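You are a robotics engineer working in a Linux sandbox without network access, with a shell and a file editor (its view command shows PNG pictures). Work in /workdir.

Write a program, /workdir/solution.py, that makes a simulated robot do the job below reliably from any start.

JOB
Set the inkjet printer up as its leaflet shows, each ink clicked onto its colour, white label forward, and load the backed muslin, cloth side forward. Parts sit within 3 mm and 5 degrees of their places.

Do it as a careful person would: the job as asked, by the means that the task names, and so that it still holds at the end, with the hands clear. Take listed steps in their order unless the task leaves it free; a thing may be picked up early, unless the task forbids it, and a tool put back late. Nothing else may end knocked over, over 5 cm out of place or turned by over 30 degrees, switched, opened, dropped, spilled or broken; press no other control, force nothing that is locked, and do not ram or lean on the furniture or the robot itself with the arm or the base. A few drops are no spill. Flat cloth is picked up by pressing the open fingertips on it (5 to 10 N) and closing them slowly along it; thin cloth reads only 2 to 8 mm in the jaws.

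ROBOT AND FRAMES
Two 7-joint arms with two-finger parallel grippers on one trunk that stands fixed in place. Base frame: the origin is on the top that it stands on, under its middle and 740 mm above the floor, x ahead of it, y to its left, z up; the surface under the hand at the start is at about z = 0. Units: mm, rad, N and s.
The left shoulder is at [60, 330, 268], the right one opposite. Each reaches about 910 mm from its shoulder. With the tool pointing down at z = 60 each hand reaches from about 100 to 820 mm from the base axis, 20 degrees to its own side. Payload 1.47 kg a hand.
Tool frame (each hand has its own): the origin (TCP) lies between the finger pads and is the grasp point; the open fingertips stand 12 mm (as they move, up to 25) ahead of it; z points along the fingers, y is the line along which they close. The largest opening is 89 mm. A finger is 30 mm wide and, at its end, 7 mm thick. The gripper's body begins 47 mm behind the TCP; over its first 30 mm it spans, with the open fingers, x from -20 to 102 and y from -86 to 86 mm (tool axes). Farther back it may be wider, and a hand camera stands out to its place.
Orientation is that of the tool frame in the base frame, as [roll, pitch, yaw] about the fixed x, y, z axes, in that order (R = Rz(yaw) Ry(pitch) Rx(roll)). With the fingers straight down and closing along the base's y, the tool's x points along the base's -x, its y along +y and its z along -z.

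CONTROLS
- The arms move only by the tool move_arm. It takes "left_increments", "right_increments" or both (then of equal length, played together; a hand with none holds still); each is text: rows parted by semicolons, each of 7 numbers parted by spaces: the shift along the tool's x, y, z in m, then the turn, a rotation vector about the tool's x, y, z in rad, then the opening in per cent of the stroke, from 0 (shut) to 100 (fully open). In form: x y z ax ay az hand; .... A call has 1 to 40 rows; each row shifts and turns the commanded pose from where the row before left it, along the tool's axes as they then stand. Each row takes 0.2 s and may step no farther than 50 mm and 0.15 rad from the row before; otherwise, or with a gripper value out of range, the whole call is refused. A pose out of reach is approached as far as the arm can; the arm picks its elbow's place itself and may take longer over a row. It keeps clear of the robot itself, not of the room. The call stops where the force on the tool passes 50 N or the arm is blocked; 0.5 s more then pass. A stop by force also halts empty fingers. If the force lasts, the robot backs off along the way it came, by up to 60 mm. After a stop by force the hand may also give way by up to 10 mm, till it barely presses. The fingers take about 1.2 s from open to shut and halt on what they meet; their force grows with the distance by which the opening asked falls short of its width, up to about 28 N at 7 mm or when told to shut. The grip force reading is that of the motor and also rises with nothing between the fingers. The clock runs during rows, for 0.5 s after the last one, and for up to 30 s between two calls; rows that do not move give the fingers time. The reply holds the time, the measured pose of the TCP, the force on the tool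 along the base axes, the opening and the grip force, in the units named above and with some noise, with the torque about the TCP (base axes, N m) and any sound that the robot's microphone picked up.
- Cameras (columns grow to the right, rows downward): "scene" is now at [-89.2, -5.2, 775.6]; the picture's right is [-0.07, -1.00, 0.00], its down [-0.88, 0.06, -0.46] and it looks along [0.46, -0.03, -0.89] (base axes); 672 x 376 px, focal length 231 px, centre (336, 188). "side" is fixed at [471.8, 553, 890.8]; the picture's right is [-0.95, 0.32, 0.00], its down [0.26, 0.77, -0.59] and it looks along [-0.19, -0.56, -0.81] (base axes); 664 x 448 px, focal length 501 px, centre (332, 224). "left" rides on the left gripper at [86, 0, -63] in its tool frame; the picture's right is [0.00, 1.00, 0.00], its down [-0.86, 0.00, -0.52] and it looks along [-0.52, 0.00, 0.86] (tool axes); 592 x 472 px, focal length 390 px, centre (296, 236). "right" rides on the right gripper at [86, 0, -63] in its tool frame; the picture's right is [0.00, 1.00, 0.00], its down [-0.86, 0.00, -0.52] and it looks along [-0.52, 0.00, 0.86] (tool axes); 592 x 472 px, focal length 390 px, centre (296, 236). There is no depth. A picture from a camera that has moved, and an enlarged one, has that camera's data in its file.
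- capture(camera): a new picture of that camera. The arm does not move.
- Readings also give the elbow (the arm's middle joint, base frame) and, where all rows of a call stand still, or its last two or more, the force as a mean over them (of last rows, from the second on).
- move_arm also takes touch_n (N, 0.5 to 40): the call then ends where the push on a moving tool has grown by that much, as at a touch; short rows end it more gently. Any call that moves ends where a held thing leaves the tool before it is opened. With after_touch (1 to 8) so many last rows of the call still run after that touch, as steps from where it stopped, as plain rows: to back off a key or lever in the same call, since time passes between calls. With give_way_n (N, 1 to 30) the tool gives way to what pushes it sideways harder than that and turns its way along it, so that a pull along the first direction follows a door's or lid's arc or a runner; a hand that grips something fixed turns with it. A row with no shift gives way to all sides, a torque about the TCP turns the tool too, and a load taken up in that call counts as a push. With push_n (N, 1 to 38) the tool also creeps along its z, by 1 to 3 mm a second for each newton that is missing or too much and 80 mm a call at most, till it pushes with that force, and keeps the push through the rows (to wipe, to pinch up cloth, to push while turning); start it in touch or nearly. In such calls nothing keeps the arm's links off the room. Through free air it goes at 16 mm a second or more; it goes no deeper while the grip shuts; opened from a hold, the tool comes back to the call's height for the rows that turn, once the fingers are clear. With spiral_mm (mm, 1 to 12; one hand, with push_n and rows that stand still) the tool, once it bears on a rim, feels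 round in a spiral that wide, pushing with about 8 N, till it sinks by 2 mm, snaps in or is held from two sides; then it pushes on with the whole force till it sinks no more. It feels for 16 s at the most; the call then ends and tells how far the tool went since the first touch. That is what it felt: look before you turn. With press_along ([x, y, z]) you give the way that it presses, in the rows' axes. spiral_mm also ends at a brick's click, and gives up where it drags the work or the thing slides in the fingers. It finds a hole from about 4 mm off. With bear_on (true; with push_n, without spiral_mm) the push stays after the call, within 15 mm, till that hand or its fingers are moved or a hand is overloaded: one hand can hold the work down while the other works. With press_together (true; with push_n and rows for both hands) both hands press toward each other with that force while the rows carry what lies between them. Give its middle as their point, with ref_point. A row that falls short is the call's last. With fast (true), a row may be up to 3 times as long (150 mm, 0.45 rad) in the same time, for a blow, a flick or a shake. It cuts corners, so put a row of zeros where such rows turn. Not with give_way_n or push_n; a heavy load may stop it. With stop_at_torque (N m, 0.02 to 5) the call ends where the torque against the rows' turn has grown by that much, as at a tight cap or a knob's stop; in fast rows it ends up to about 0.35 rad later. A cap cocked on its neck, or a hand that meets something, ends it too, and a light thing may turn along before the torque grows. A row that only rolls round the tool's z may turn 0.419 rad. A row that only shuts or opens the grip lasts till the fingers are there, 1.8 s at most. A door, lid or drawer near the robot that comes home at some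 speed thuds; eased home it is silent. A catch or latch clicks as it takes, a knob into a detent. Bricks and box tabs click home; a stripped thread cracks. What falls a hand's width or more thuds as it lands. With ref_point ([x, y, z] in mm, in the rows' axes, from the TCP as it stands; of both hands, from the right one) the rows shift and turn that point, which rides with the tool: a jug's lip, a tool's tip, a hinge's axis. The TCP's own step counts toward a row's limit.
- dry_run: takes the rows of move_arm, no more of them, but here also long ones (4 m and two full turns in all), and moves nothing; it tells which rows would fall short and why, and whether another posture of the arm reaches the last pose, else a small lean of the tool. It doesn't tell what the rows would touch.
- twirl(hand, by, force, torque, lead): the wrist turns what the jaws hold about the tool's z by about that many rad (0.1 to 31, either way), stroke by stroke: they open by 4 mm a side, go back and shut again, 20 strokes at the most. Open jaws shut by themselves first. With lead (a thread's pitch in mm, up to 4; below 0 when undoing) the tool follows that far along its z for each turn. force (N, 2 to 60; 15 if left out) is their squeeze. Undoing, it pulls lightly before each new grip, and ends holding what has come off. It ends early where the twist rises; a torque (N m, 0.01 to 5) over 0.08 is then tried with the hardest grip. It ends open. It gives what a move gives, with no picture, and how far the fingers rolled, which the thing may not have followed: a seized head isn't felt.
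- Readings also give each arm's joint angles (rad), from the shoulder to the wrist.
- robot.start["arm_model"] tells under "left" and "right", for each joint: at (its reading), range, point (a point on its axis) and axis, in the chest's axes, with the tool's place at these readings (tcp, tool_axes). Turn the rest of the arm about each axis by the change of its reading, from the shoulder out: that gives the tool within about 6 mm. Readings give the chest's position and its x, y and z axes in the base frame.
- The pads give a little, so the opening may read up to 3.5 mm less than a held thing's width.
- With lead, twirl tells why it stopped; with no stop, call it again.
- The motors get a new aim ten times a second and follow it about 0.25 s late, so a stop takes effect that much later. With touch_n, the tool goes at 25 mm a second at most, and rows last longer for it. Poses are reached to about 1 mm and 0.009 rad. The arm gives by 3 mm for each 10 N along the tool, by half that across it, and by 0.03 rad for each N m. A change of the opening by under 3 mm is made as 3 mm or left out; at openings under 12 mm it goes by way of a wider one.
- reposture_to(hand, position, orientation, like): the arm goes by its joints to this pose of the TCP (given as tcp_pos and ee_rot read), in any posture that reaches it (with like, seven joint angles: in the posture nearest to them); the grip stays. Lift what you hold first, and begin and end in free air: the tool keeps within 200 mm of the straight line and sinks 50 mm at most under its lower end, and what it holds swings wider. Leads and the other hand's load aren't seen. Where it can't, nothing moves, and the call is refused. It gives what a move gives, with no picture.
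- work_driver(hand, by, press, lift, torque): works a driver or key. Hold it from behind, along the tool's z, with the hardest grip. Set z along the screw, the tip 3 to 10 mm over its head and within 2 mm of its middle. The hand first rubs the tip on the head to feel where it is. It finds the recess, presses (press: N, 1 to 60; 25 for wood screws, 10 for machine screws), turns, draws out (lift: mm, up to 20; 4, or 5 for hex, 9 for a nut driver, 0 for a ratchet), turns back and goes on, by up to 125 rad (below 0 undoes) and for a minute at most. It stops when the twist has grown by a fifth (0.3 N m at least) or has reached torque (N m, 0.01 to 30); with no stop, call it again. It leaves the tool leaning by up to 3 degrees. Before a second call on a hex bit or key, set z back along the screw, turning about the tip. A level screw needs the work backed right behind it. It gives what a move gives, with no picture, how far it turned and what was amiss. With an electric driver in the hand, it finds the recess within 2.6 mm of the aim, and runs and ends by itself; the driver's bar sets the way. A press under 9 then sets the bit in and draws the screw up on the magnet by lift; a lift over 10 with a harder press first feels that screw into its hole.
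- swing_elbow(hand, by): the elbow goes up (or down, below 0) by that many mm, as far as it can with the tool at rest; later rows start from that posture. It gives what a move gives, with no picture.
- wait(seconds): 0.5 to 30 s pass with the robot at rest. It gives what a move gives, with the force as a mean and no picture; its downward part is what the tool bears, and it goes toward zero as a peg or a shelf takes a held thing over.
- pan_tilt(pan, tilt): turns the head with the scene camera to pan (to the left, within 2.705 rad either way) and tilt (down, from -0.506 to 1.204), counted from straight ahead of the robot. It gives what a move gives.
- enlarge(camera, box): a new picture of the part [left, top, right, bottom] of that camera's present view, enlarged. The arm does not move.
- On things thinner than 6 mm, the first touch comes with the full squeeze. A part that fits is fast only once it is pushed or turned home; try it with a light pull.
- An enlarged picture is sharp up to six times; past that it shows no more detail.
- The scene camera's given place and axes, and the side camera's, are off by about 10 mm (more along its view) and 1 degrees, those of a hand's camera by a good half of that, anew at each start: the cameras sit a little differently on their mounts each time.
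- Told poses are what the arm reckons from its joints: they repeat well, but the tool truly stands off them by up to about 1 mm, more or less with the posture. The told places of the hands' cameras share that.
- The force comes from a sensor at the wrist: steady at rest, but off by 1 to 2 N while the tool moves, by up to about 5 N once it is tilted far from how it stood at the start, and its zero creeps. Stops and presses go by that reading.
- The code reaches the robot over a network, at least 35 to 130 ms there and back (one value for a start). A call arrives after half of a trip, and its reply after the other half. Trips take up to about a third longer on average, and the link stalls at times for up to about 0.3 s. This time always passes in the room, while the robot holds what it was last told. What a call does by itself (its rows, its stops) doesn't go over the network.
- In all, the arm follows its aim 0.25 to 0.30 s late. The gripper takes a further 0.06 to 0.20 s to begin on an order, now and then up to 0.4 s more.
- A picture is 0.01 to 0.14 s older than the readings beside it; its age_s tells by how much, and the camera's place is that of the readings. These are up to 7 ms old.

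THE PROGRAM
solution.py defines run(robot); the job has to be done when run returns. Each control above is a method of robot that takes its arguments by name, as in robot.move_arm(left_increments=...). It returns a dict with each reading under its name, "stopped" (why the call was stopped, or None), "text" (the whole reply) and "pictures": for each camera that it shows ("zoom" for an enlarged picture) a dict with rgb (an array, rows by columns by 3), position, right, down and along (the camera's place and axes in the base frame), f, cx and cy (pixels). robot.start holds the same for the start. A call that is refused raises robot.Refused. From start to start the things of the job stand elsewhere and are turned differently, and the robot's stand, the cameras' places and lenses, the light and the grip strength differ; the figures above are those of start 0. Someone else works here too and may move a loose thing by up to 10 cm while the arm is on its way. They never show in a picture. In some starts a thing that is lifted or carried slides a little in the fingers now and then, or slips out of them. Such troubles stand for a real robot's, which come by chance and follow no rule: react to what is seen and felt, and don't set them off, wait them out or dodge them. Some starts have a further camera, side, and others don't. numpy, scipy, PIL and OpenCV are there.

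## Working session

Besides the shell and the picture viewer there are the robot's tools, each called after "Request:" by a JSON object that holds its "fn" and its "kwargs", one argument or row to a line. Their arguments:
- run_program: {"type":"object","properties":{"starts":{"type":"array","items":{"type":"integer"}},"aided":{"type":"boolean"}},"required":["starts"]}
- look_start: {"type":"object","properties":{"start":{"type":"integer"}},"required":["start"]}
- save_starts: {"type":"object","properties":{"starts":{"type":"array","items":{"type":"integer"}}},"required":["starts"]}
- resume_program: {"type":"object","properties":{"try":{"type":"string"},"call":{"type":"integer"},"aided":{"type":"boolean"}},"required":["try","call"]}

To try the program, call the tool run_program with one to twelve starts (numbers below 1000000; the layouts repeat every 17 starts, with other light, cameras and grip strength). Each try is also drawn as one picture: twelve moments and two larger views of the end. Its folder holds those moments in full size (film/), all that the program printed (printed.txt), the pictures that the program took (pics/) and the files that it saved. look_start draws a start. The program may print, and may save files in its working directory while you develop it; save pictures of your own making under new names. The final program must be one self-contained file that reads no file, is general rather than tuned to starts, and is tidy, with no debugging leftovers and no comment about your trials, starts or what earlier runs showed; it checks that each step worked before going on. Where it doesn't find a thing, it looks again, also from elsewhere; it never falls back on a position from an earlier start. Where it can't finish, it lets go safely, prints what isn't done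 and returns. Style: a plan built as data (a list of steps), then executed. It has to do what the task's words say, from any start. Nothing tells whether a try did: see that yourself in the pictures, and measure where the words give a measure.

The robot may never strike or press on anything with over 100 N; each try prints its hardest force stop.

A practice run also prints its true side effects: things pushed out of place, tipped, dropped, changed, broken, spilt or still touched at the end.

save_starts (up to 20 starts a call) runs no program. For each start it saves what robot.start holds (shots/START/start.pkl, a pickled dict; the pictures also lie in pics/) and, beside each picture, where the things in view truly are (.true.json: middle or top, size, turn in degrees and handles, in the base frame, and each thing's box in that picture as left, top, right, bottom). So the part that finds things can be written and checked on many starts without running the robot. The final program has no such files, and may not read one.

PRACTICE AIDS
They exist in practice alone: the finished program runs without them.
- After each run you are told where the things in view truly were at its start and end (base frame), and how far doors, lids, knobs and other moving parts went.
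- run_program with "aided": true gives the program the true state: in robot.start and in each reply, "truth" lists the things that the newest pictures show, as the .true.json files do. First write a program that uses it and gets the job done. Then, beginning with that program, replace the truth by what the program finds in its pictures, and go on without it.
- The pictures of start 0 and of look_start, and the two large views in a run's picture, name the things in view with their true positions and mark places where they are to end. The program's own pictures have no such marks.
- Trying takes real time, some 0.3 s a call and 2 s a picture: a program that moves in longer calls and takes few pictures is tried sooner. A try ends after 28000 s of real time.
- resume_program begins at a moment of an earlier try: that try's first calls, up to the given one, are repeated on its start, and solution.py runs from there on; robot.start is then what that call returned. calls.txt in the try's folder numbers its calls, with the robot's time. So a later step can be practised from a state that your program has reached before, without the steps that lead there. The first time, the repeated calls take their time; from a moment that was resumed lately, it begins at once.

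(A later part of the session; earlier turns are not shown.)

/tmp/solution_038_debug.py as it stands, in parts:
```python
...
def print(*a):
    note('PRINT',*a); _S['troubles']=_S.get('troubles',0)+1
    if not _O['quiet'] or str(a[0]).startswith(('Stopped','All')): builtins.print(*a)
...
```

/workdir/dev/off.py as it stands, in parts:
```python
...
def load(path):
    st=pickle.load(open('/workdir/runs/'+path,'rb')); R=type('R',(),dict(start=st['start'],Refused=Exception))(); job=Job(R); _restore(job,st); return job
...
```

```bash
cd /workdir && ls runs/039_start82/pics/*.png | sed 's/.*\///' | sort -n | tail -45 | tr '\n' ' '; echo; cat src/p7_looking.py
```

```text
991_zoom.png 994_zoom.png 1004_right.png 1017_right.png 1020_left.png 1052_zoom.png 1055_zoom.png 1062_left.png 1075_left.png 1079_right.png 1101_zoom.png 1104_zoom.png 1111_left.png 1124_left.png 1127_right.png 1154_zoom.png 1157_zoom.png 1163_right.png 1177_right.png 1181_left.png 1205_zoom.png 1209_zoom.png 1215_right.png 1230_right.png 1233_right.png 1236_right.png 1239_right.png 1242_right.png 1245_right.png 1248_right.png 1251_right.png 1254_zoom.png 1257_zoom.png 1266_left.png 1281_left.png 1284_right.png 1310_zoom.png 1313_zoom.png 1316_zoom.png 1324_left.png 1339_left.png 1342_right.png 1368_zoom.png 1371_zoom.png 1374_zoom.png 


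# ---------------------------------------------------------------- looking

SURVEY = {'left': [(330, 480, 0), (330, 310, -40), (330, 150, 30), (280, 0, 0)],
          'right': [(330, -350, 0), (330, -170, -20), (330, 30, 0), (170, -130, 0)]}
PRINTER_VIEWS = ((-85, 20), (0, 10), (85, 20), (130, 35))


class Lost(Trouble):
    """A thing was sought everywhere and not found."""


def bearing(origin, point):
    return math.degrees(math.atan2(point[1] - origin[1], point[0] - origin[0]))


def angle_between(first, second):
    return abs((first - second + 180) % 360 - 180)


def nearest_first(hands, place):
    return sorted(hands.values(), key=lambda hand: np.linalg.norm(hand.arm.foot - place))


class Observer:
    """Looks about with the hand cameras and keeps the scene up to date."""

    def __init__(self, scene, hands):
        self.scene, self.hands = scene, hands

    def overview(self, hand, target, side, distance=480, tilts=(10, 20)):
        """A wide picture of a point, from the side that lies so many degrees round from straight beyond it."""
        wanted = bearing(hand.arm.foot, target) + side
        hand.other.park()
        picture = hand.look(target, distance, tilts, lambda eye: -angle_between(bearing(target, eye), wanted) / 45)
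        return [picture] if picture else []

    def survey(self, side=0):
        """Wide pictures of the trays and of the printer between them."""
        return [picture for name, views in SURVEY.items() for x, y, turned in views
                for picture in self.overview(self.hands[name], (x, y, 0), turned + side)]

    def survey_parts(self, side=0):
        """Wide pictures of what lies about the right tray and about the right arm's foot."""
        hand = self.hands['right']
        x, y = self.scene.trays[0].pose[:2, 3]
        targets = [(x - 40, y, 0), (x - 60, y - 160, 0), (x - 190, y - 150, 0), (x - 190, y + 20, 0)]
        return [picture for target in targets for picture in self.overview(hand, target, side, 400)]

    def calibrate_on_printer(self, hand, pictures):
        """Find the printer, and from several pictures of it how this hand's camera sits."""
        own, printer = [picture for picture in pictures if picture.camera is hand.camera], self.scene.printer
        pose = printer.pose
        if pose is None:
            pose = best_of(glimpse_printer(picture, WORKTOP) for picture in own)[1]
        if pose is None:
            return False
        close = [picture for side, tilt in PRINTER_VIEWS
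                 for picture in self.overview(hand, (*pose[:2, 3], 80), side, 330, (tilt,))]
        pictures += close
        pose = calibrate(own + close, around(pose[:3, 3], 260))
        printer.pose = printer.pose if pose is None else pose
        return pose is not None

    def calibrate_close_by(self, hand, pictures):
        """Sharpen a camera's calibration with pictures from low over the printer, turning only the wrist."""
        printer, own = self.scene.printer, [picture for picture in pictures if picture.camera is hand.camera]
        joints = hand.arm.solve((shift(*carry(printer.pose, (0, -17, 160))) @ DOWN)[None])[0]
        hand.other.park()
        for joints[0, 6] in (-2.35, -0.8, 0.8, 2.35):
            with contextlib.suppress(Trouble):
                hand.travel(hand.arm.tool_poses(joints)[0], joints[0])
                own.append(hand.snap())
        note('camera', hand.name, untwist(hand.camera.offset))
        pose = fit(PRINTER, printer.pose, own, self.scene.bodies([printer]), (3, 3, 1e-3, 1e-4, 1e-4, 0.02),
                   reaches=(3, 2, 1.5, 1), camera=hand.camera)
        printer.pose = upright(pose, 0)
        note('camera', printer, printer.pose, untwist(hand.camera.offset), *own[-4:])

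    def explore(self):
        """Find the printer, the trays, the things of the job and whatever stands in the way."""
        scene, pictures, uncalibrated = self.scene, [], [self.hands['left'], self.hands['right']]
        self.hands['left'].park((30,))
        self.hands['right'].draw_in()
        scene.keep_out += UNEXPLORED_SIDE
        for side in (0, 50, -50):
            pictures += self.survey(side)
            uncalibrated = [hand for hand in uncalibrated if not self.calibrate_on_printer(hand, pictures)]
            if not uncalibrated and scene.map_trays(pictures):
                break
        else:
            raise Trouble('the printer and its trays were not found')
        scene.keep_out, zones = scene.keep_out + UNEXPLORED, scene.keep_out
        pictures += self.survey_parts()
        scene.spot_all(pictures)
        scene.map_shirt(pictures)
        scene.map_holders()
        scene.keep_out = zones
        for hand in self.hands.values():
            self.calibrate_close_by(hand, pictures)

    def _close_up(self, thing, pictures, unseen_ways):
        """Another picture of a thing: unobstructed, from a new side, and showing marks not seen so far."""
        shape, middle = thing.shape, thing.pose[:3, 3]
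        others = self.scene.bodies([thing])
        outline = carry(thing.pose, shape.edges(np.array([0, 0, 1e3]))[0][::4])
        patches = [(points, thing.pose @ way, others + shape.solid.at(thing.pose @ way))
                   for way in unseen_ways for mark in shape.marks for points in mark[:2]]
        patches = [(points, pose, bodies) for points, pose, bodies in patches
                   if np.isnan(patch_colours(points, pose, pictures, bodies)).all()]

        def merit(eye, screens):
            novelty = min([100] + [angle_between(bearing(middle, eye), bearing(middle, p.eye)) for p in pictures])
            shown = [len(shown_part(points, pose, eye, screens + bodies)) > 0 for points, pose, bodies in patches]
            return novelty / 40 - 4 * (others + screens).hide(outline, eye).mean() + 3 * sum(shown) / max(len(shown), 1)

        distance = 215 + 0.85 * shape.radius
        for hand in nearest_first(self.hands, middle):
            hand.other.park()
            picture = hand.look(middle, distance, (10, 22, 34, 46), lambda eye: merit(eye, hand.arm.column),
                                min(1.8, max(1.0, 0.42 * distance / shape.radius)))
            if picture:
                return picture
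        return None

    def inspect(self, thing, needed=None):
        """Look at a thing from close by until its pose is sure and its marks are read; False if it is not there."""
        shape, pictures, unseen = thing.shape, [], thing.shape.ways
        if thing.oriented:
            unseen = unseen[:1]
        for _ in range(5):
            picture = self._close_up(thing, pictures, unseen)
            pictures += [picture] if picture else []
            if not pictures:
                break
            score, pose = self.scene.best_fit(thing, thing.pose, pictures)
            note('view', thing, pose, score, pictures[-1])
            if score > CONFIRMED and len(pictures) > 1:
                thing.pose = pose
                unseen = self._read_marks(thing, pictures)
                if not unseen:
                    break
            elif len(pictures) > 2:
                break
        needed = needed or max(shape.sure, CONFIRMED if thing.oriented else CERTAIN)
        if len(pictures) < 2 or score <= needed or not self.scene.fits_in(thing, pose):
            thing.lose()
            return False
        if thing.outline is not shape:
            thing.pose = self.scene.refine(thing, thing.pose, pictures)[1]
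        thing.inspected = True
        note('inspected', thing, thing.pose, score)
        return True

    def _read_marks(self, thing, pictures):
        """Turn a thing's pose the way that its marks say; give the ways that are still worth a look."""
        shape, bodies, pose = thing.shape, self.scene.bodies([thing]), thing.pose
        if not shape.marks:
            thing.oriented = True
            return []
        strengths = np.array([mark_strength(shape, pose @ way, pictures, bodies) for way in shape.ways])
        best = 0 if thing.oriented and strengths[0] > 0.25 else np.nan_to_num(strengths, nan=0.2).argmax()
        thing.pose, thing.oriented, thing.tint = pose @ shape.ways[best], bool(strengths[best] > 0.25), None
        note('marks', strengths)
        if thing.oriented and shape is CARTRIDGE:
            ink, white = (patch_colours(points, thing.pose, pictures, bodies + thing.solid)
                          for points in (BESIDE_LABEL, LABEL))
            tints = ink - white
            thing.tint = np.exp(tints[np.nanargmin(tints.sum(1))])
        if strengths[best] > 0.38:
            return []
        return [inverse(shape.ways[best]) @ way for way, strength in zip(shape.ways, strengths)
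                if math.isnan(strength) and (pose @ way)[2, 2] > -0.7]

    def _search(self, thing, place, refuted, needed):
        """Inspect what looks like a lost thing in pictures of a place, the plainest first; tell if it was found."""
        scene, area, doubtful = self.scene, around(place, 230), []
        hand = nearest_first(self.hands, place)[0]
        pictures = [picture for side in (-120, -60, 0, 60, 120)
                    for picture in self.overview(hand, (*place[:2], 30), side, 400, (10, 20, 30))]
        if len(pictures) < 3:
            return False

        def confirmed(sightings):
            for score, pose in [pair for pair in sightings if scene.fits_in(thing, pair[1])][:3]:
                if all(np.linalg.norm(pose[:3, 3] - other) > 8 for other in refuted):
                    note('spotted', thing, pose, score)
                    refuted.append(pose[:3, 3])
                    thing.pose = pose
                    if self.inspect(thing, needed):
                        return True
            return False

        searches = [scene.level_guesses(thing.shape, EdgeMap(pictures, area, 1.5, scene.bodies()), 5),
                    scene.tumbled_guesses(thing, pictures, area)]
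        for guesses in itertools.chain(*searches[::-1 if thing.fallen else 1]):
            sightings = scene.sightings(thing, guesses, pictures)
            doubtful += [pair for pair in sightings if pair[0] <= CERTAIN]
            if confirmed([pair for pair in sightings if pair[0] > CERTAIN]):
                return True
        return confirmed(ranked(doubtful))

    def review(self, place):
        """Look whether the tray or the printer under a place still stands where it did."""
        for stand in (self.scene.printer, *self.scene.trays):
            if stand.carries(place):
                hand, middle = nearest_first(self.hands, place)[0], stand.pose[:3, 3]
                pictures = [picture for side in (-70, 0, 70) for picture in self.overview(hand, middle, side)]
                self.scene.follow(stand, pictures)

    def locate(self, thing):
        """Make sure of a thing's pose. If it is not where it was, search there and then everywhere."""
        if thing.pose is not None:
            if self.inspect(thing):
                return
            self.review(thing.last_place)
        right, left = (tray.pose[:3, 3] for tray in self.scene.trays)
        home = thing.last_place
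        if home is None:
            home = left if thing.shape in FALLEN else right
        places = [np.array([x, y, 0]) for x in (170, 380) for y in np.linspace(right[1] - 190, left[1] + 60, 5)]
        places = [place for place in places if math.dist(place[:2], home[:2]) > 110]
        places.sort(key=lambda place: math.dist(place, home))
        refuted, needed = [], max(thing.shape.sure, CERTAIN)
        if not (any(self._search(thing, place, refuted, needed) for place in (home, *places[:5]))
                or self._search(thing, home, [], CONFIRMED)):
            thing.last_place = home
            raise Lost(f'the {thing.name} was not found')

    def check_place(self, hand, thing):
        """See from a hand that hovers over a thing that it is still there, and just where."""
        pictures, bodies = [hand.snap()], self.scene.bodies([thing])
        pose = fit(thing.outline, thing.pose, pictures, bodies, (1.5, 1.5, 0.1, 1e-3, 1e-3, 0.02), reaches=(3, 1.5, 1))
        score = agreement(thing.outline, pose, pictures, bodies)
        note('hover', thing, pose, score, pictures[0], hand.name, hand.pose[:3, 2])
        thing.inspected = thing.clicked = False
        if score < GONE or apart(pose, thing.pose)[0] > 3.5:
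            raise Trouble(f'the {thing.name} is no longer where it was')
        thing.pose = pose

    def check_hold(self, hand, pictures):
        """See how a thing lies in the fingers, where it may have slid and turned."""
        thing, bodies, fits = hand.held, self.scene.bodies([hand.held]), []
        shape = replace(thing.outline, spacing=thing.shape.spacing / 2, say=6, seating_grips=[], other_grips=[])
        sideways = (0,) if thing.shape is CARTRIDGE and len(pictures) < 2 else (0, -3.5, 3.5, -7, 7)
        spread = (max(*sideways, 0.4) / 2, 1, 3, 0.002, 0.06, 0.002)
        for x, z, angle in itertools.product(sideways, (0, -3.5, 3.5, 7), (0, -8, 8)):
            guess = hand.pose @ shift(x, 0, z + 15) @ turn('y', angle) @ shift(z=-15) @ hand.hold
            pose = fit(shape, guess, pictures, bodies, spread, hand.pose, (2.5, 1.5, 1))
            fits.append((agreement(shape, pose, pictures, bodies, 0.3) - 0.007 * sum(apart(pose, thing.pose)), pose))
        score, pose = best_of(fits)
        note('hold', thing, pose, score, *pictures, untwist(inverse(hand.pose @ hand.hold) @ pose))
        if score > 0.25:
            thing.pose, hand.hold = pose, inverse(hand.pose) @ pose

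    def _see_printer(self, picture, spread):
        """Where a picture shows the printer, or where it is thought to be if too little of it is in view."""
        printer = self.scene.printer
        bodies = self.scene.bodies([printer])
        pose = fit(PRINTER, printer.pose, [picture], bodies, spread, reaches=(3.5, 2, 1.5, 1))
        score = agreement(PRINTER, pose, [picture], bodies)
        note('host', printer, pose, score, picture, untwist(inverse(printer.pose) @ pose), len(visible_edges(PRINTER, pose, picture, bodies)[0]))
        if score < GONE and len(visible_edges(PRINTER, pose, picture, bodies)[0]) > 60:
            raise Trouble('the printer is no longer where it was')
        return pose if score > SEEN else printer.pose

    def _check_seats(self, picture):
        """Bring the poses of the printer and of what sits in it into line with the camera that guides a part in."""
        self.scene.printer.pose = self._see_printer(picture, (1.5, 1.5, 1e-3, 1e-5, 1e-5, 0.0075))
        for thing in (thing for thing in self.scene.things if thing.seat is not None):
            thing.pose = self.scene.printer.pose @ thing.seat
            if thing.shape is HEAD:
                bodies, spread = self.scene.bodies([thing]), (0.3, 0.3, 1e-3, 1e-5, 1e-5, 0.0015)
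                pose = fit(HEAD, thing.pose, [picture], bodies, spread, reaches=(1.1, 1.5, 1))
                thing.pose = pose if agreement(HEAD, pose, [picture], bodies) > SEEN else thing.pose

    def _second_look(self, hand):
        """A picture of what a hand holds from the other hand, placed by where it shows the printer."""
        pose, corners = hand.held.pose, hand.held.shape.corners
        broad = pose[:3, np.ptp(corners, axis=0).argmin()]
        screens = hand.boxes() + self.scene.bodies([hand.held])

        def merit(eye):
            return 2 * abs(unit(eye - pose[:3, 3]) @ broad) - 4 * screens.hide(carry(pose, corners), eye).mean()

        picture = hand.other.look(pose[:3, 3] - [0, 0, 30], 330, (40, 55, 70), merit)
        hand.other.park()
        if not picture:
            return []
        shown = self._see_printer(picture, (2, 2, 0.7, 0.002, 0.002, 0.006))
        picture.told = self.scene.printer.pose @ inverse(shown) @ picture.told
        return [picture]

    def check_hold_and_seats(self, hand, twice):
        """See from a hand over the printer how its load lies against the seats, and twice from the other hand too."""
        picture = hand.snap()
        self._check_seats(picture)
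        self.check_hold(hand, [picture] + (self._second_look(hand) if twice else []))
```

```bash
cd /workdir && ls -la --time-style=full-iso runs/039_start8[023]/printed.txt runs/039_start80/solution.py runs/039_start91/film.png; python3 - <<'E'
from PIL import Image, ImageDraw
names='1017_right 1020_left 1052_zoom 1055_zoom 1075_left 1079_right 1124_left 1127_right 1230_right 1254_zoom 1339_left 1342_right'.split()
W,H=480,383
m=Image.new('RGB',(4*W,3*H))
for i,n in enumerate(names):
    im=Image.open(f'runs/039_start82/pics/{n}.png').convert('RGB').resize((W,H)); ImageDraw.Draw(im).text((4,4),n,fill='yellow'); m.paste(im,(i%4*W,i//4*H))
m.save('view/m.png')
E
sed -n 985,1055p runs/039_start82/calls.txt | tr '\n' ';'
```

```text
-rw-r--r-- 1 agent agent     121 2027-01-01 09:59:05.390513373 +0000 runs/039_start80/printed.txt
-rw-r--r-- 1 agent agent  120734 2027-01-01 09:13:28.034916765 +0000 runs/039_start80/solution.py
-rw-r--r-- 1 agent agent      78 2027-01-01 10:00:33.390516589 +0000 runs/039_start82/printed.txt
-rw-r--r-- 1 agent agent     493 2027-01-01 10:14:44.286547689 +0000 runs/039_start83/printed.txt
-rw-r--r-- 1 agent agent 1463578 1970-01-01 00:00:00.000000000 +0000 runs/039_start91/film.png
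985 1541.0 s move_arm;986 1542.1 s move_arm;987 1543.7 s move_arm;988 1546.4 s reposture_to;989 1549.0 s reposture_to;990 1550.1 s wait;991 1552.8 s reposture_to;992 1553.9 s wait;993 1554.1 s enlarge;994 1557.0 s reposture_to;995 1558.1 s wait;996 1558.2 s enlarge;997 1559.5 s dry_run;998 1559.6 s dry_run;999 1561.5 s move_arm;1000 1564.1 s reposture_to;1001 1565.2 s wait;1002 1566.2 s move_arm;1003 1566.3 s capture;1004 1567.2 s move_arm;1005 1568.9 s move_arm;1006 1569.8 s move_arm;1007 1570.6 s move_arm;1008 1570.8 s dry_run;1009 1576.2 s move_arm;1010 1577.7 s move_arm;1011 1578.7 s move_arm;1012 1580.4 s move_arm;1013 1582.3 s move_arm;1014 1585.1 s reposture_to;1015 1586.2 s wait;1016 1586.3 s capture;1017 1588.2 s move_arm;1018 1590.3 s reposture_to;1019 1591.5 s wait;1020 1591.6 s capture;1021 1593.7 s reposture_to;1022 1594.8 s wait;1023 1596.5 s move_arm;1024 1597.4 s move_arm;1025 1598.3 s move_arm;1026 1599.1 s move_arm;1027 1601.6 s move_arm;1028 1602.4 s move_arm;1029 1603.3 s move_arm;1030 1604.2 s move_arm;1031 1605.0 s move_arm;1032 1611.9 s move_arm;1033 1613.2 s move_arm;1034 1614.2 s move_arm;1035 1615.9 s move_arm;1036 1618.5 s reposture_to;1037 1621.1 s reposture_to;1038 1622.2 s wait;1039 1624.7 s reposture_to;1040 1625.8 s wait;1041 1625.9 s enlarge;1042 1628.5 s reposture_to;1043 1629.7 s wait;1044 1629.8 s enlarge;1045 1633.5 s reposture_to;1046 1634.7 s wait;1047 1634.8 s dry_run;1048 1635.0 s dry_run;1049 1638.6 s reposture_to;1050 1639.7 s wait;1051 1639.8 s capture;1052 1640.7 s move_arm;1053 1641.6 s move_arm;1054 1642.4 s move_arm;1055 1643.3 s move_arm;
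```

View /workdir/view/m.png

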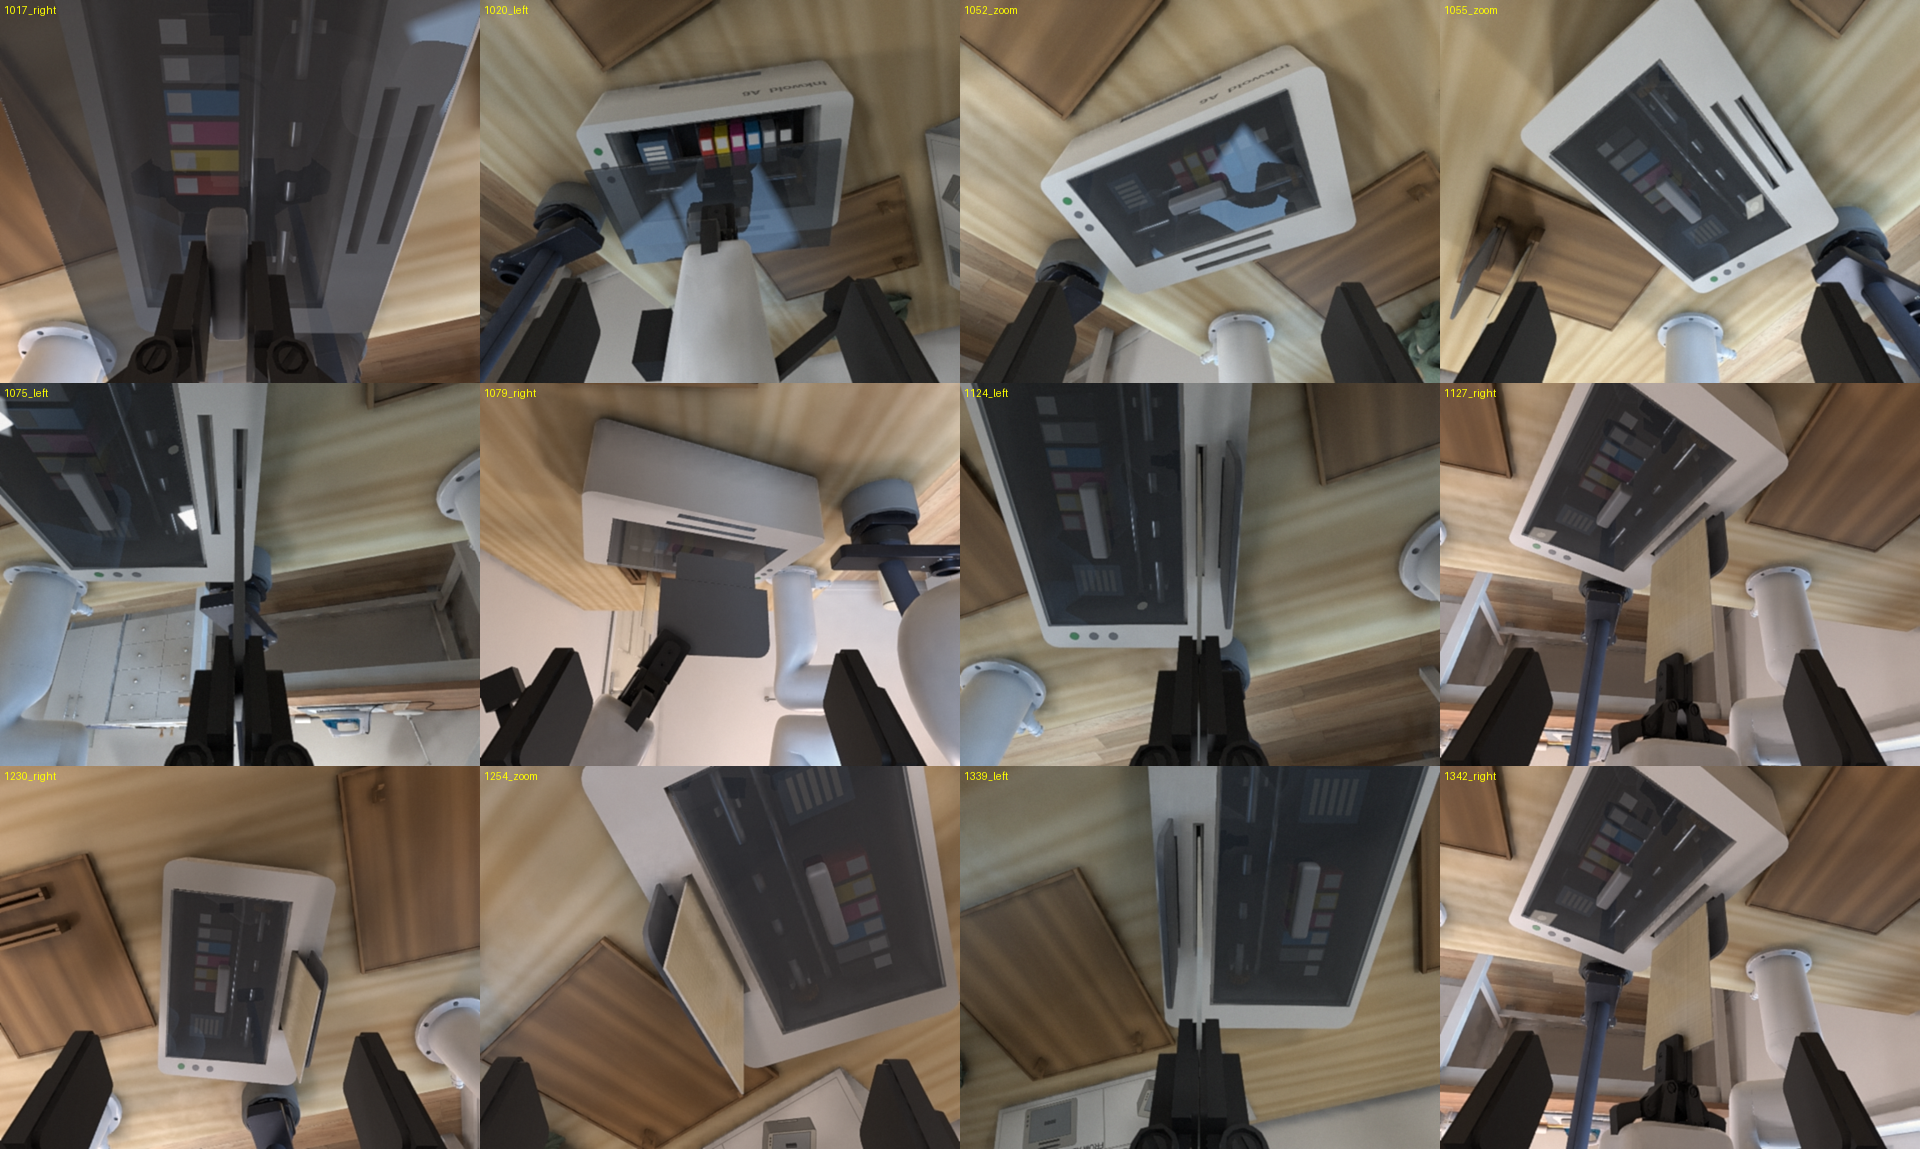

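```bash
cd /workdir && grep -h "advance cover\|advance muslin" runs/038_start*/log.txt | cut -c1-120 | awk '$0 !~ /xxx/' | head -80; grep -n "PRINTER\b" -A22 src/p3_shapes.py | sed -n 1,80p; grep -n "COVER =" -B2 -A8 src/p3_shapes.py; grep -n "SHEET =" -B2 -A8 src/p3_shapes.py
```

```text
1053 1539s advance cover None 305.81 -85.00 86.56
1107 1624s advance cover None 304.74 -85.00 86.52
1155 1692s advance cover None 1.64 1.29 0.05
1203 1762s advance muslin sheet None 241.23 -42.84 93.20
1255 1837s advance muslin sheet None 2.34 2.19 0.78
1058 1559s advance cover None 304.19 -85.00 0.13
1105 1620s advance cover None 0.71 1.40 0.00
1154 1690s advance muslin sheet None 308.74 -44.11 1.80
1207 1766s advance muslin sheet None 3.36 1.07 1.17
944 1398s advance cover None 301.90 -85.00 6.65
1012 1488s advance cover None 0.21 1.11 0.42
1068 1571s advance muslin sheet None 291.03 -43.74 6.59
1126 1659s advance muslin sheet None 2.92 1.32 2.09
1007 1515s advance cover None 309.22 -85.00 0.87
1054 1578s advance cover None 0.55 1.02 0.06
1097 1645s advance muslin sheet None 312.07 -43.85 1.85
1150 1722s advance muslin sheet None 3.30 1.99 0.07
1603 2250s advance cover None 310.63 -84.02 1.70
1838 2535s advance cover None 312.10 -84.07 1.35
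1998 2735s advance cover None 2.49 1.48 0.45
2147 2950s advance muslin sheet None 304.20 -42.86 1.41
2208 3043s advance muslin sheet None 1.98 1.11 2.02
1196 1792s advance cover None 336.26 -85.00 81.57
1247 1864s advance cover None 1.15 1.52 0.02
1323 1972s advance muslin sheet None 255.41 -44.18 81.40
1372 2045s advance muslin sheet None 2.17 0.37 0.80
1016 1510s advance cover None 300.78 -85.00 5.36
1069 1587s advance cover None 0.11 1.39 0.03
1120 1662s advance muslin sheet None 293.54 -43.74 5.24
1178 1750s advance muslin sheet None 1.40 0.54 1.10
1296 1979s advance cover None 289.39 -85.00 87.55
1342 2043s advance cover None 1.42 1.81 0.02
1386 2104s advance muslin sheet None 393.18 -44.23 92.41
1435 2174s advance muslin sheet None 3.95 1.14 3.04
1485 2243s advance muslin sheet None 3.81 1.95 2.71
1533 2313s advance muslin sheet None 3.78 0.46 2.53
1587 2392s advance muslin sheet None 2.17 0.79 1.35
1120 1735s advance cover None 309.25 -85.00 0.73
1156 1782s advance cover None 308.97 -85.15 0.75
1202 1848s advance cover None 0.84 1.82 0.00
1254 1930s advance muslin sheet None 307.08 -43.65 1.80
1311 2011s advance muslin sheet None 4.49 0.12 2.71
1366 2088s advance muslin sheet None 2.20 0.31 1.27
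1132 1653s advance cover None 304.68 -85.00 75.67
1185 1730s advance cover None 1.07 1.05 0.14
1230 1790s advance muslin sheet None 235.93 -43.44 104.22
1279 1860s advance muslin sheet None 3.10 2.27 1.00
1302 1950s advance cover None 275.78 -85.00 75.43
1478 2173s advance cover None 0.25 1.22 0.17
1526 2242s advance muslin sheet None 362.92 -44.05 104.65
1584 2330s advance muslin sheet None 5.19 0.24 0.39
1635 2402s advance muslin sheet None 2.45 -0.35 0.52
1555 2416s advance cover None 293.14 -85.00 3.33
1621 2511s advance cover None 0.49 1.23 0.03
1672 2589s advance muslin sheet None 304.40 -44.21 3.37
1727 2671s advance muslin sheet None 3.44 0.61 1.30
187:PRINTER = Shape(
188-    spans=walls(RECESS, (-145, 145, -97.5, 55), 0, 95) + walls(CAVITY, RECESS, 0, 91) + [(*CAVITY, 0, 34)]
189-    + walls(SHEET_SLOT, (-145, 145, 54, 75), 0, 95) + [(*SHEET_SLOT, 0, 50)]
190-    + walls(SUPPORT_SLOT, (-145, 145, 74, 97.5), 0, 95) + [(*SUPPORT_SLOT, 0, 68)]
191-    + walls(centred(-35, -36, 56, 25), CARRIAGE, 34, 49) + walls(centred(72, -36, 18.5, 23.5), SOCKET, 34, 54)
192-    + [(*centred(x, y, 3.1, half), 34, top) for x in (-82, 82) for y, half, top in BEARING]
193-    + [(-110, 110, -6, 0, 42, 48)],
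194-    lines=frame_lines(-145, 145, -97.5, 97.5, 95, 18) + frame_lines(*RECESS, 95) + frame_lines(*CAVITY, 91)
195-    + frame_lines(*SHEET_SLOT, 95) + frame_lines(*SUPPORT_SLOT, 95)
196-    + frame_lines(*CARRIAGE, 49) + frame_lines(*SOCKET, 54),
197-    period=360, spacing=6,
198-    mistakes=[shift(y=y) @ turn('z', 180) for y in (0, -34)]
199-    + [shift(s * x, s * y) for s in (-1, 1) for x, y in ((4, 0), (0, 4), (31, 0), (0, 34))])
200-
201-TRAY = Shape(
202-    spans=[(-125, 125, -140, 140, 0, TRAY_FLOOR)] + walls((-121, 121, -136, 136), (-125, 125, -140, 140), 0, 8.5),
203-    lines=frame_lines(-125.3, 125.3, -140.3, 140.3, 8.5) + frame_lines(-125.3, 125.3, -140.3, 140.3, 0)
204-    + frame_lines(-120.7, 120.7, -135.7, 135.7, 8.5),
205-    spacing=12, outline_depth=3,
206-    mistakes=[mistake for s in (-1, 1) for mistake in (shift(5 * s), shift(y=5 * s), turn('z', 2 * s))])
207-
208-ROLLER = Shape(
209-    spans=[(-106, 106, -2.8, 2.8, -2.8, 2.8), (-102, -94, -8, 8, -8, 8)]
263-    (begin, end) for begin, end in box_lines(-7, 7, -20.87, 20.87, -19.87, 19.87) if end[1] > 0 or begin[2] < 0])
264-
265:COVER = Shape(
266-    spans=[(-113.7, 113.7, -68.6, 68.6, -9.5, -6.5), (-28, 28, -7, 7, -7, 8.7)],
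267-    lines=frame_lines(-113.7, 113.7, -68.6, 68.6, -7) + frame_lines(-28, 28, -6, 6, 8.5, 3),
268-    seating_grips=pinch((0, 0, -3.5), 'y', 14) + pinch((0, 0, -1), 'y', 14, (-12, 12))
269-    + pinch((0, 0, 1), 'y', 14, (-20, 20))
270-    + makeshift_grips((-28, 28, -7, 7, -7, 8.7), 'y', (12,), range(-45, 46, 15)),
271-    spacing=5, sure=0.72, outline_depth=17, on_tray=[(0, -58, 15.5)],
272-    mistakes=[shift(x, y) for x in (0, -6, 6) for y in (0, -6, 6)])
273-
282-    rests=(), sides=(), spacing=4, on_tray=[(x, 105 + y, 58.5) for x, y in ON_RACK])
283-
284:SHEET = Shape(
285-    spans=[(-52.5, 52.5, -0.65, 0.65, -74, 74)],
286-    lines=[((-52.5, 0, 74), (52.5, 0, 74))] + [((x, 0, -44), (x, 0, 74)) for x in (-52.5, 52.5)],
287-    ways=EITHER_END, marks=[(patch(-40, 40, -1, -1, 45, 66), patch(-40, 40, 1, 1, 45, 66), 5 * GREENER)],
288-    idle_turns=[np.eye(4), turn('y', 180)],
289-    leans=[shift(z=-74) @ turn('x', angle) @ shift(z=74) for angle in (0, -2, 2, -4, 4)],
290-    seating_grips=pinch((0, 0, 57), 'y', 1.3) + makeshift_grips((-52.5, 52.5, -0.65, 0.65, -74, 74), 'y', (12, 20))
291-    + cocked_grips((-52.5, 52.5, -0.65, 0.65, -74, 74), range(0, 360, 90)),
292-    rests=(), sides=(), spacing=5, on_tray=[(x, 55 + y, 80) for x, y in ON_RACK])
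```

```bash
cd /workdir && cat dev/debug.py; cat dev/off.py; cat dev/opts.txt; cat dev/resume.txt; ls runs | tr '\n' ' '
```

```text
# development wrapper: logs notes, saves overlays and snapshots; executed after the sources
import pickle,os,time,builtins,traceback
np.set_printoptions(suppress=True,precision=2,linewidth=200)
_moves=open('moves.txt','w',buffering=1); _log=open('log.txt','w',buffering=1); _S=dict(calls=0,t=0,truth={},n=0,job=None,snap=0)
def _fmt(a):
    if isinstance(a,Thing): return a.name
    if isinstance(a,(float,np.floating)): return f'{a:.2f}'
    if isinstance(a,np.ndarray) and a.shape==(4,4):
        return f"({a[0,3]:.1f},{a[1,3]:.1f},{a[2,3]:.1f}|{math.degrees(math.atan2(a[1,0],a[0,0])):.0f}/{math.degrees(math.acos(np.clip(a[2,2],-1,1))):.0f})"
    if isinstance(a,np.ndarray) and a.shape==(6,): return '[%.1f %.1f %.1f|%.1f %.1f %.1f]'%(*a[:3],*np.degrees(a[3:]))
    return ' '.join(str(a).split())
def note(*a):
    out=[]
    for x in a:
        if isinstance(x,Picture):
            _S['n']+=1; im=(255*(x.rgb[...,::-1]/255.)**.7).astype(np.uint8).copy(); th,P=a[1],a[2]
            for u in x.project(carry(P,visible_edges(th.outline,P,x,_S['job'].scene.bodies([th]))[0])): cv2.circle(im,tuple(int(round(v*16)) for v in u),16,(0,255,0),-1,cv2.LINE_AA,4)
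            cv2.imwrite(f"o{_S['n']:03d}.jpg",im); out.append(f"o{_S['n']}")
        else: out.append(_fmt(x))
    if len(a)>2 and isinstance(a[1],Thing) and _S['truth']:
        c=min(_S['truth'].values(),key=lambda t:np.linalg.norm(a[2][:3,3]-t['centre'])); out.append(f"~{c['name'][:6]}{_fmt(a[2][:3,3]-c['centre'])}")
    _log.write(f"{_S['calls']} {_S['t']:.0f}s "+' '.join(out)+'\n')
_O=dict(cpu=700,troubles=8,only=range(9),quiet=True); _O.update(eval(open('/workdir/dev/opts.txt').read()))
def print(*a):
    note('PRINT',*a); _S['troubles']=_S.get('troubles',0)+1
    if not _O['quiet'] or str(a[0]).startswith(('Stopped','All')): builtins.print(*a)
class _Proxy:
    def __init__(s,r): s._r=r; s.start=r.start; s.Refused=r.Refused
    def __getattr__(s,n):
        f=getattr(s._r,n)
        def g(**k):
            _S['calls']+=1
            try: o=f(**k)
            except s.Refused as e: _S['calls']-=1; note('REFUSED',n,str(e)[:200]); raise
            _S['t']=o.get('time_s',_S['t'])
            h=k.get('hand') or next((x for x in HANDS if x+'_increments' in k),None)
            if h and h+'_tcp_pos' in o:
                rows=np.array([[float(v) for v in q.split()] for q in k[h+'_increments'].split(';')]) if h+'_increments' in k else None
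                what=f"{len(rows)}r {(rows[:,:3].sum(0)*1000).round(1)} {rows[:,3:6].sum(0).round(2)} g{rows[-1,6]:.0f}" if rows is not None else np.round(k.get('position',0),1)
                _moves.write(' '.join(f"{_S['calls']} {n[:4]} {h[0]} {what} {[(a,b) for a,b in k.items() if a.endswith('_n')] or ''} -> {o[h+'_tcp_pos']} {o[h+'_ee_rot']} F{o[h+'_contact_force']} gap{o[h+'_finger_gap']} q{np.round(o[h+'_joint angles'],2)} {str(o.get('stopped') or '')[:60]}".split())+'\n')
            for t in o.get('truth') or []: _S['truth'][t['name']]=t
            if o.get('stopped') and 'touch_n' not in k or o.get('heard'): note('EVENT',n,o.get('stopped'),o.get('heard'))
            return o
        return g
_run=run; _Job=Job
class Job(_Job):
    def __init__(s,robot): _Job.__init__(s,robot); _S['job']=s
    def advance(s,step):
        st=dict(things=[dict(t.__dict__,shape=None) for t in s.scene.things],printer=s.scene.printer.pose,trays=[t.pose for t in s.scene.trays],
                keep=(s.scene.keep_out.frames,s.scene.keep_out.halves),fit=(s.scene.fittings.frames,s.scene.fittings.halves),shirt=(s.scene.shirt.frames,s.scene.shirt.halves),undone=[p.name for p in s.undone],
                cams={n:(h.camera.seat,h.camera.offset,h.opening) for n,h in s.hands.items()},start=_S['start'])
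        pickle.dump(st,open(f"state{_S['calls']}.pkl",'wb')); note('STATE',step.name)
        if time.process_time()>_O['cpu'] or _S.get('troubles',0)>_O['troubles']: raise KeyboardInterrupt('dev limit')
        return _Job.advance(s,step)
    def work_through(s,steps):
        if steps[0].number in _O['only']: _Job.work_through(s,steps)
_K=os.getcwd().split('start')[-1].split('_')[0]; _DROPS=dict(_O.get('drops',{}).get(int(_K) if _K.isdigit() else -1,{})); _swing0=Hand._swing
def _swing1(s,a,b):
    if s.held and s.held.name in _DROPS and np.abs(b-a)[:4].max()>0.15:
        f=_DROPS.pop(s.held.name); _swing0(s,a,a+f*(b-a)); t,s.held=s.held,None; note('DROP',t,t.pose); s.open_to(s.grip.width+14); s.stay(3); s.open_to(0); t.lose(); t.fallen=True; raise Trouble(f'the {t.name} was dropped on purpose')
    _swing0(s,a,b)
Hand._swing=_swing1
def _restore(job,st):
    for t,d in zip(job.scene.things,st['things']): 
        t.__dict__.update(d,shape=t.shape)
        if d.get('former') and t.pose is None: t.fallen=True
        if d.get('seated') and t.seat is None:
            p=min((p for p in PLAN if p.shape is t.shape),key=lambda p:apart(st['printer']@shift(*(p.seat if not p.ink else np.add(p.seat,(-35,-36,48)))),t.pose)[0])
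            t.seat=min((shift(*(p.seat if not p.ink else np.add(p.seat,(-35,-36,48))))@e for e in p.ends),key=lambda s:apart(st['printer']@s,t.pose)[1])
    sc=job.scene; sc.printer.pose=st['printer']; sc.trays=[Thing('tray',TRAY,p) for p in sorted(st['trays'],key=lambda p:p[1,3])]; sc.shirt=Boxes(*st['shirt']) if 'shirt' in st else NOTHING; sc.keep_out=Boxes(*st['keep']); sc.fittings=Boxes(*st['fit'])
    job.undone=[p for p in PLAN if p.name in st['undone']]
    for n,h in job.hands.items(): h.camera.seat,h.camera.offset,h.opening=st['cams'][n]
def run(robot):
    r=_Proxy(robot); t0=time.process_time()
    try:
        if 'arm_model' in robot.start and robot.start['time_s']<1:
            _S['start']={k:v for k,v in robot.start.items() if k!='pictures'}; _S['start']['pictures']={h:dict(robot.start['pictures'][h],rgb=np.zeros((472,592,3),np.uint8)[:,:,:0]) for h in HANDS}
            _run(r)
        else:
            K=os.getcwd().split('start')[-1].split('_')[0]; path=[p for p in open('/workdir/dev/resume.txt').read().split() if f'start{K}' in p][-1]
            st=pickle.load(open(path,'rb')); _S['start']=st['start']; _S['calls']=int(path.split('state')[-1][:-4]); r.start=st['start']; job=Job(r); _restore(job,st)
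            for h in job.hands.values(): h.reading=robot.start
            if os.path.exists('/workdir/dev/hook.py'): exec(compile(open("/workdir/dev/hook.py").read(),"hook","exec"),dict(globals(),job=job,robot=r))
            try:
                for _,steps in itertools.groupby(list(job.undone),key=lambda step:step.number): job.work_through(list(steps))
            except Trouble as e: print('Stopped:',e)
            job.withdraw(); print('undone',[p.name for p in job.undone])
    except KeyboardInterrupt: note('DEV LIMIT'); builtins.print('dev limit')
    except Exception: note('CRASH'); _log.write(traceback.format_exc()); builtins.print('CRASH',traceback.format_exc()[-300:])
    note('END cpu',time.process_time()-t0,'MB',__import__('resource').getrusage(0).ru_maxrss//1024)
# offline job from a state pickle
exec(open('/workdir/dev/lib.py').read())
def note(*a): pass
src=open('/workdir/dev/debug.py').read(); exec(src[src.index('def _restore'):src.index('def run(robot)')])
def load(path):
    st=pickle.load(open('/workdir/runs/'+path,'rb')); R=type('R',(),dict(start=st['start'],Refused=Exception))(); job=Job(R); _restore(job,st); return job
def near(job,x,y): return min((t for t in job.scene.things if t.pose is not None),key=lambda t:np.hypot(t.pose[0,3]-x,t.pose[1,3]-y))
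import json
from PIL import Image
def pic(job,run,name,hand=None):
    b=f'/workdir/runs/{run}/pics/{name}'; d=json.load(open(b+'.json')); d['rgb']=np.array(Image.open(b+'.png').convert('RGB'))
    hand=hand or name.split('_')[1]; p=Picture(d,job.hands[hand].camera,NOTHING); p.raw=d['rgb']; return p
def picname(run,call):
    calls=[int(l.split()[0]) for l in open(f'/workdir/runs/{run}/calls.txt') if 'capture' in l or 'enlarge' in l]
    names=sorted((n[:-4] for n in os.listdir(f'/workdir/runs/{run}/pics') if n.endswith('.png') and not n.startswith('000')),key=lambda n:int(n.split('_')[0]))
    return names[calls.index(call)]
def first_state(run): return sorted(glob.glob(f'/workdir/runs/{run}/state*.pkl'),key=lambda s:int(s.split('state')[-1][:-4]))[0].split('runs/')[1]
def survey_pics(job,run,upto=None):
    d=f'/workdir/runs/{run}/pics/'; names=sorted((n[:-4] for n in os.listdir(d) if n.endswith('t.png') and not n.startswith('000')),key=lambda n:int(n.split('_')[0]))
    calls=[int(l.split()[0]) for l in open(f'/workdir/runs/{run}/calls.txt') if 'capture' in l]
    upto=upto or int(next(l for l in open(f'/workdir/runs/{run}/log.txt') if 'spotted' in l).split()[0]); out=[]
    for n,c in zip(names,calls):
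        if c<=upto:
            p=pic(job,run,n); h=job.hands[n.split('_')[1]]; palm=palm_boxes(FULL_GAP)
            p.screens=(finger_boxes(FULL_GAP).grown(.8)+Boxes(palm.frames[:-1],palm.halves[:-1])).at(p.told@inverse(h.camera.seat))+h.arm.column+h.other.arm.column; p.name=n; out.append(p)
    return out
dict(cpu=1500,troubles=25)
/workdir/runs/034_start17/state326.pkl /workdir/runs/034_start24/state228.pkl
002_start2 003_start2 004_start2 005_start2 006_start2 007_start2 008_start2 009_start2 010_start22 010_start26 012_start17 012_start19 013_start17 014_start19 014_start20 015_start19 016_start19 017_start17 017_start18 017_start19 017_start20 017_start21 017_start22 017_start23 017_start24 018_start17 018_start18 018_start24 019_start17 020_start17 021_start17 022_start17 023_start17 024_start17 024_start18 024_start19 024_start21 024_start22 024_start24 025_start18 026_start18 027_start20 027_start23 027_start27 027_start28 027_start29 027_start30 027_start31 027_start32 027_start33 028_start32 030_start17 030_start18 030_start21 030_start23 030_start24 030_start25 030_start26 030_start27 030_start28 030_start29 030_start31 030_start32 031_start28 031_start31 032_start28 033_start28 034_start17 034_start24 034_start35 034_start36 034_start38 034_start40 034_start42 034_start43 034_start44 034_start45 034_start46 034_start49 035_start17 036_start24 037_start17 037_start24 037_start35 037_start37 037_start39 037_start47 037_start48 037_start50 037_start51 037_start52 037_start58 037_start62 038_start68 038_start69 038_start70 038_start71 038_start72 038_start73 038_start74 038_start75 038_start76 038_start77 038_start78 038_start79 039_start80 039_start81 039_start82 039_start83 039_start84 039_start85 039_start86 039_start87 039_start88 039_start89 039_start90 039_start91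 
```

```bash
cd /workdir && grep -n "SHEET_SLOT =\|RECESS =\|RECESS,.*=\|SUPPORT_SLOT" src/p3_shapes.py | head -4; grep -h " insert \| lean " runs/038_start*/log.txt | awk '{print}' | grep -B1 " lean " | grep -v "^--" | cut -c1-150 | head -40; ls shots | tr '\n' ' '; python3 - <<'E'
import json,glob
d=json.load(open(glob.glob('/workdir/shots/0/pics/*scene.true.json')[0]))
print(json.dumps(d)[:2500])
E
```

```text
181:CAVITY, RECESS = (-109.7, 109.7, -81.8, 47.6), (-114, 114, -86, 52)
183:SHEET_SLOT, SUPPORT_SLOT = centred(0, 64, 56.4, 4.1), centred(0, 84, 47.7, 4.4)
190:    + walls(SUPPORT_SLOT, (-145, 145, 74, 97.5), 0, 95) + [(*SUPPORT_SLOT, 0, 68)]
195:    + frame_lines(*SHEET_SLOT, 95) + frame_lines(*SUPPORT_SLOT, 95)
1237 1812s insert (0, 0) -0.98 [0.1 0.1 0.0|0.0 -0.0 -0.1] [0.8, -0.1, -0.2]
1242 1817s lean [-0.0 1.4 -0.2|-0.6 -0.0 0.1] [0.2, -0.1, 2.4] None
1192 1748s insert (0, 0) -0.17 [-0.0 0.2 0.8|-0.1 0.1 0.1] [0.3, 0.0, 0.8]
1197 1753s lean [1.0 1.9 0.4|-0.8 0.2 0.0] [-0.5, 0.0, 1.6] stopped in row 6 (left hand): the force on the tool changed by as much as was asked; the c
1108 1633s insert (0, 0) -0.45 [1.1 -0.3 0.6|0.1 -0.1 -0.0] [0.0, -0.4, 0.2]
1113 1638s lean [-0.3 2.1 0.3|-0.6 -0.1 -0.3] [-1.1, -0.6, 1.0] stopped in row 6 (left hand): the force on the tool changed by as much as was asked; t
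1135 1704s insert (0, 0) -0.15 [0.5 -0.2 0.9|-0.1 -0.4 0.1] [-0.2, -0.9, -0.6]
1140 1709s lean [0.1 2.3 0.2|-0.3 -0.0 0.0] [-1.0, -1.0, 0.1] stopped in row 6 (left hand): the force on the tool changed by as much as was asked; the
2191 3019s insert (0, 0) -0.26 [0.4 -0.7 0.7|0.0 0.0 0.3] [0.5, -0.1, 1.3]
2195 3024s lean [-0.2 2.1 -0.2|-0.6 -0.0 -0.2] [-1.5, 0.0, 3.7] None
1357 2026s insert (0, 0) -0.54 [-0.0 -0.3 0.5|-0.1 0.0 0.1] [0.7, -1.1, -0.8]
1362 2032s lean [0.2 1.7 0.1|-0.4 -0.1 0.1] [1.1, -1.6, 0.7] None
1161 1729s insert (0, 0) -0.11 [0.2 0.1 0.9|0.1 -0.2 0.1] [-0.3, -0.9, 1.1]
1166 1734s lean [0.5 1.9 0.7|-0.5 -0.1 -0.0] [-0.8, -1.0, 1.2] stopped in row 7 (left hand): the force on the tool changed by as much as was asked; th
1420 2155s insert (0, 0) 0.20 [-0.5 0.1 1.2|-0.1 0.3 -0.1] [-0.2, 1.0, 0.8]
1425 2160s lean [0.1 2.5 -0.4|-0.5 -0.1 -0.1] [-0.6, 0.5, 3.3] None
1470 2224s insert (0, 0) 0.10 [-0.4 -0.0 1.1|-0.3 0.1 -0.2] [0.1, 0.5, 0.9]
1475 2230s lean [-0.0 2.0 0.2|-0.8 0.0 -0.2] [-0.1, 0.3, 1.0] stopped in row 6 (left hand): the force on the tool changed by as much as was asked; the
1570 2368s insert (0, 0) 0.37 [-0.1 -0.9 1.4|-0.2 0.2 -0.2] [0.6, -0.7, 0.9]
1575 2374s lean [0.3 1.6 -0.8|-0.9 0.1 -0.3] [0.6, -0.7, 2.1] None
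1293 1989s insert (0, 0) -0.54 [-0.5 0.6 0.5|0.1 0.2 0.2] [-0.4, -0.1, -0.2]
1298 1994s lean [0.5 2.5 -0.4|-0.3 -0.2 0.0] [-0.4, -0.8, 2.2] None
1351 2071s insert (0, 0) -0.03 [-0.1 -0.4 1.0|-0.0 0.1 -0.1] [-0.1, -0.3, -0.3]
1356 2076s lean [-0.2 2.6 0.2|-0.5 0.1 -0.1] [-0.4, 0.2, 2.3] None
1264 1842s insert (0, 0) -0.15 [0.1 -0.2 0.9|0.0 -0.0 0.2] [-0.9, -0.6, -0.2]
1269 1847s lean [0.2 2.5 0.5|-0.5 0.0 -0.3] [-1.2, -0.6, 0.7] stopped in row 7 (left hand): the force on the tool changed by as much as was asked; the
1564 2299s insert (0, 0) 0.43 [-0.2 -0.0 1.4|-0.0 -0.1 0.1] [1.7, -0.1, -0.4]
1569 2304s lean [-0.1 2.8 0.2|-0.5 0.0 0.1] [1.7, 0.2, 0.5] stopped in row 6 (left hand): the force on the tool changed by as much as was asked; the c
1620 2383s insert (0, 0) -0.68 [-0.3 -0.1 0.3|0.1 -0.0 -0.1] [-0.2, 0.2, -0.5]
1625 2389s lean [0.5 1.4 0.0|-0.7 -0.1 -0.1] [-1.0, 0.2, 2.0] None
1712 2652s insert (0, 0) -0.32 [0.2 -0.6 0.7|0.1 0.2 0.0] [0.5, -0.3, 1.7]
1717 2658s lean [1.2 2.8 0.6|-0.4 -0.2 -0.1] [-1.3, -0.7, 2.2] stopped in row 6 (left hand): the force on the tool changed by as much as was asked; th
0 1 10 11 12 13 14 15 16 2 23 28 3 4 5 6 7 8 9 {"time_s": 0.0, "things": [{"name": "inkjet printer", "centre": [305.0, -24.0, 48.0], "size": [290.0, 195.0, 95.0], "yaw": 2.0, "tilt": 0, "foot_top_z": [0.0, 95.0], "box": [300, 142, 365, 229]}, {"name": "feed roller", "centre": [436.0, -333.0, 22.0], "size": [212.0, 23.0, 23.0], "yaw": -95.0, "tilt": 9, "foot_top_z": [9.0, 35.0], "box": [378, 150, 432, 156]}, {"name": "waste ink pad", "centre": [154.0, -418.0, 22.0], "size": [36.0, 46.0, 44.0], "yaw": -153.0, "tilt": 0, "foot_top_z": [0.0, 44.0]}, {"name": "print head", "centre": [371.0, -287.0, 17.0], "size": [111.0, 49.0, 22.0], "yaw": -95.0, "tilt": 0, "foot_top_z": [6.0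, 28.0], "box": [382, 161, 413, 175]}, {"name": "printer cover", "centre": [282.0, 264.0, 16.0], "size": [227.0, 137.0, 19.0], "yaw": -91.0, "tilt": 0, "foot_top_z": [6.0, 25.0], "box": [217, 182, 284, 219]}, {"name": "sheet support", "centre": [445.0, 261.0, 59.0], "size": [120.0, 4.0, 105.0], "yaw": -91.0, "tilt": 0, "foot_top_z": [6.0, 111.0], "box": [232, 146, 270, 161]}, {"name": "backed muslin sheet", "centre": [397.0, 262.0, 80.0], "size": [105.0, 1.0, 148.0], "yaw": -91.0, "tilt": 2, "foot_top_z": [6.0, 154.0], "box": [226, 149, 268, 171]}, {"name": "black ink cartridge", "centre": [306.0, -252.0, 26.0], "size": [14.0, 42.0, 40.0], "yaw": -95.0, "tilt": 0, "foot_top_z": [6.0, 46.0], "box": [388, 175, 395, 190]}, {"name": "grey ink cartridge", "centre": [239.0, -246.0, 26.0], "size": [14.0, 42.0, 40.0], "yaw": -95.0, "tilt": 0, "foot_top_z": [6.0, 46.0], "box": [390, 191, 397, 206]}, {"name": "blue ink cartridge", "centre": [291.0, -282.0, 13.0], "size": [14.0, 42.0, 40.0], "yaw": 62.0, "tilt": 90, "foot_top_z": [6.0, 21.0], "box": [393, 180, 406, 194]}, {"name": "pink ink cartridge", "centre": [254.0, -473.0, 7.0], "size": [14.0, 42.0, 40.0], "yaw": -66.0, "tilt": 90, "foot_top_z": [0.0, 15.0]}, {"name": "yellow ink cartridge", "centre": [294.0, -391.0, 26.0], "size": [14.0, 42.0, 40.0], "yaw": -95.0, "tilt": 0, "foot_top_z": [6.0, 46.0], "box": [424, 175, 432, 190]}, {"name": "red ink cartridge", "centre": [222.0, -373.0, 13.0], "size": [14.0, 42.0, 40.0], "yaw": 95.0, "tilt": 90, "foot_top_z": [6.0, 21.0], "box": [420, 194, 435, 210]}, {"name": "green t-shirt", "centre": [326.0, -612.0, 32.0], "corners": [[227.0, -683.0, 4.0], [275.0, -713.0, 4.0], [444.0, -564.0, 8.0], [370.0, -513.0, 2.0]], "top_z": 111.0, "own_corners": [[331.0, -691.0, 1.0], [322.0, -619.0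, 1.0], [424.0, -562.0, 1.0], [249.0, -667.0, 1.0]], "lies_open": 0
```

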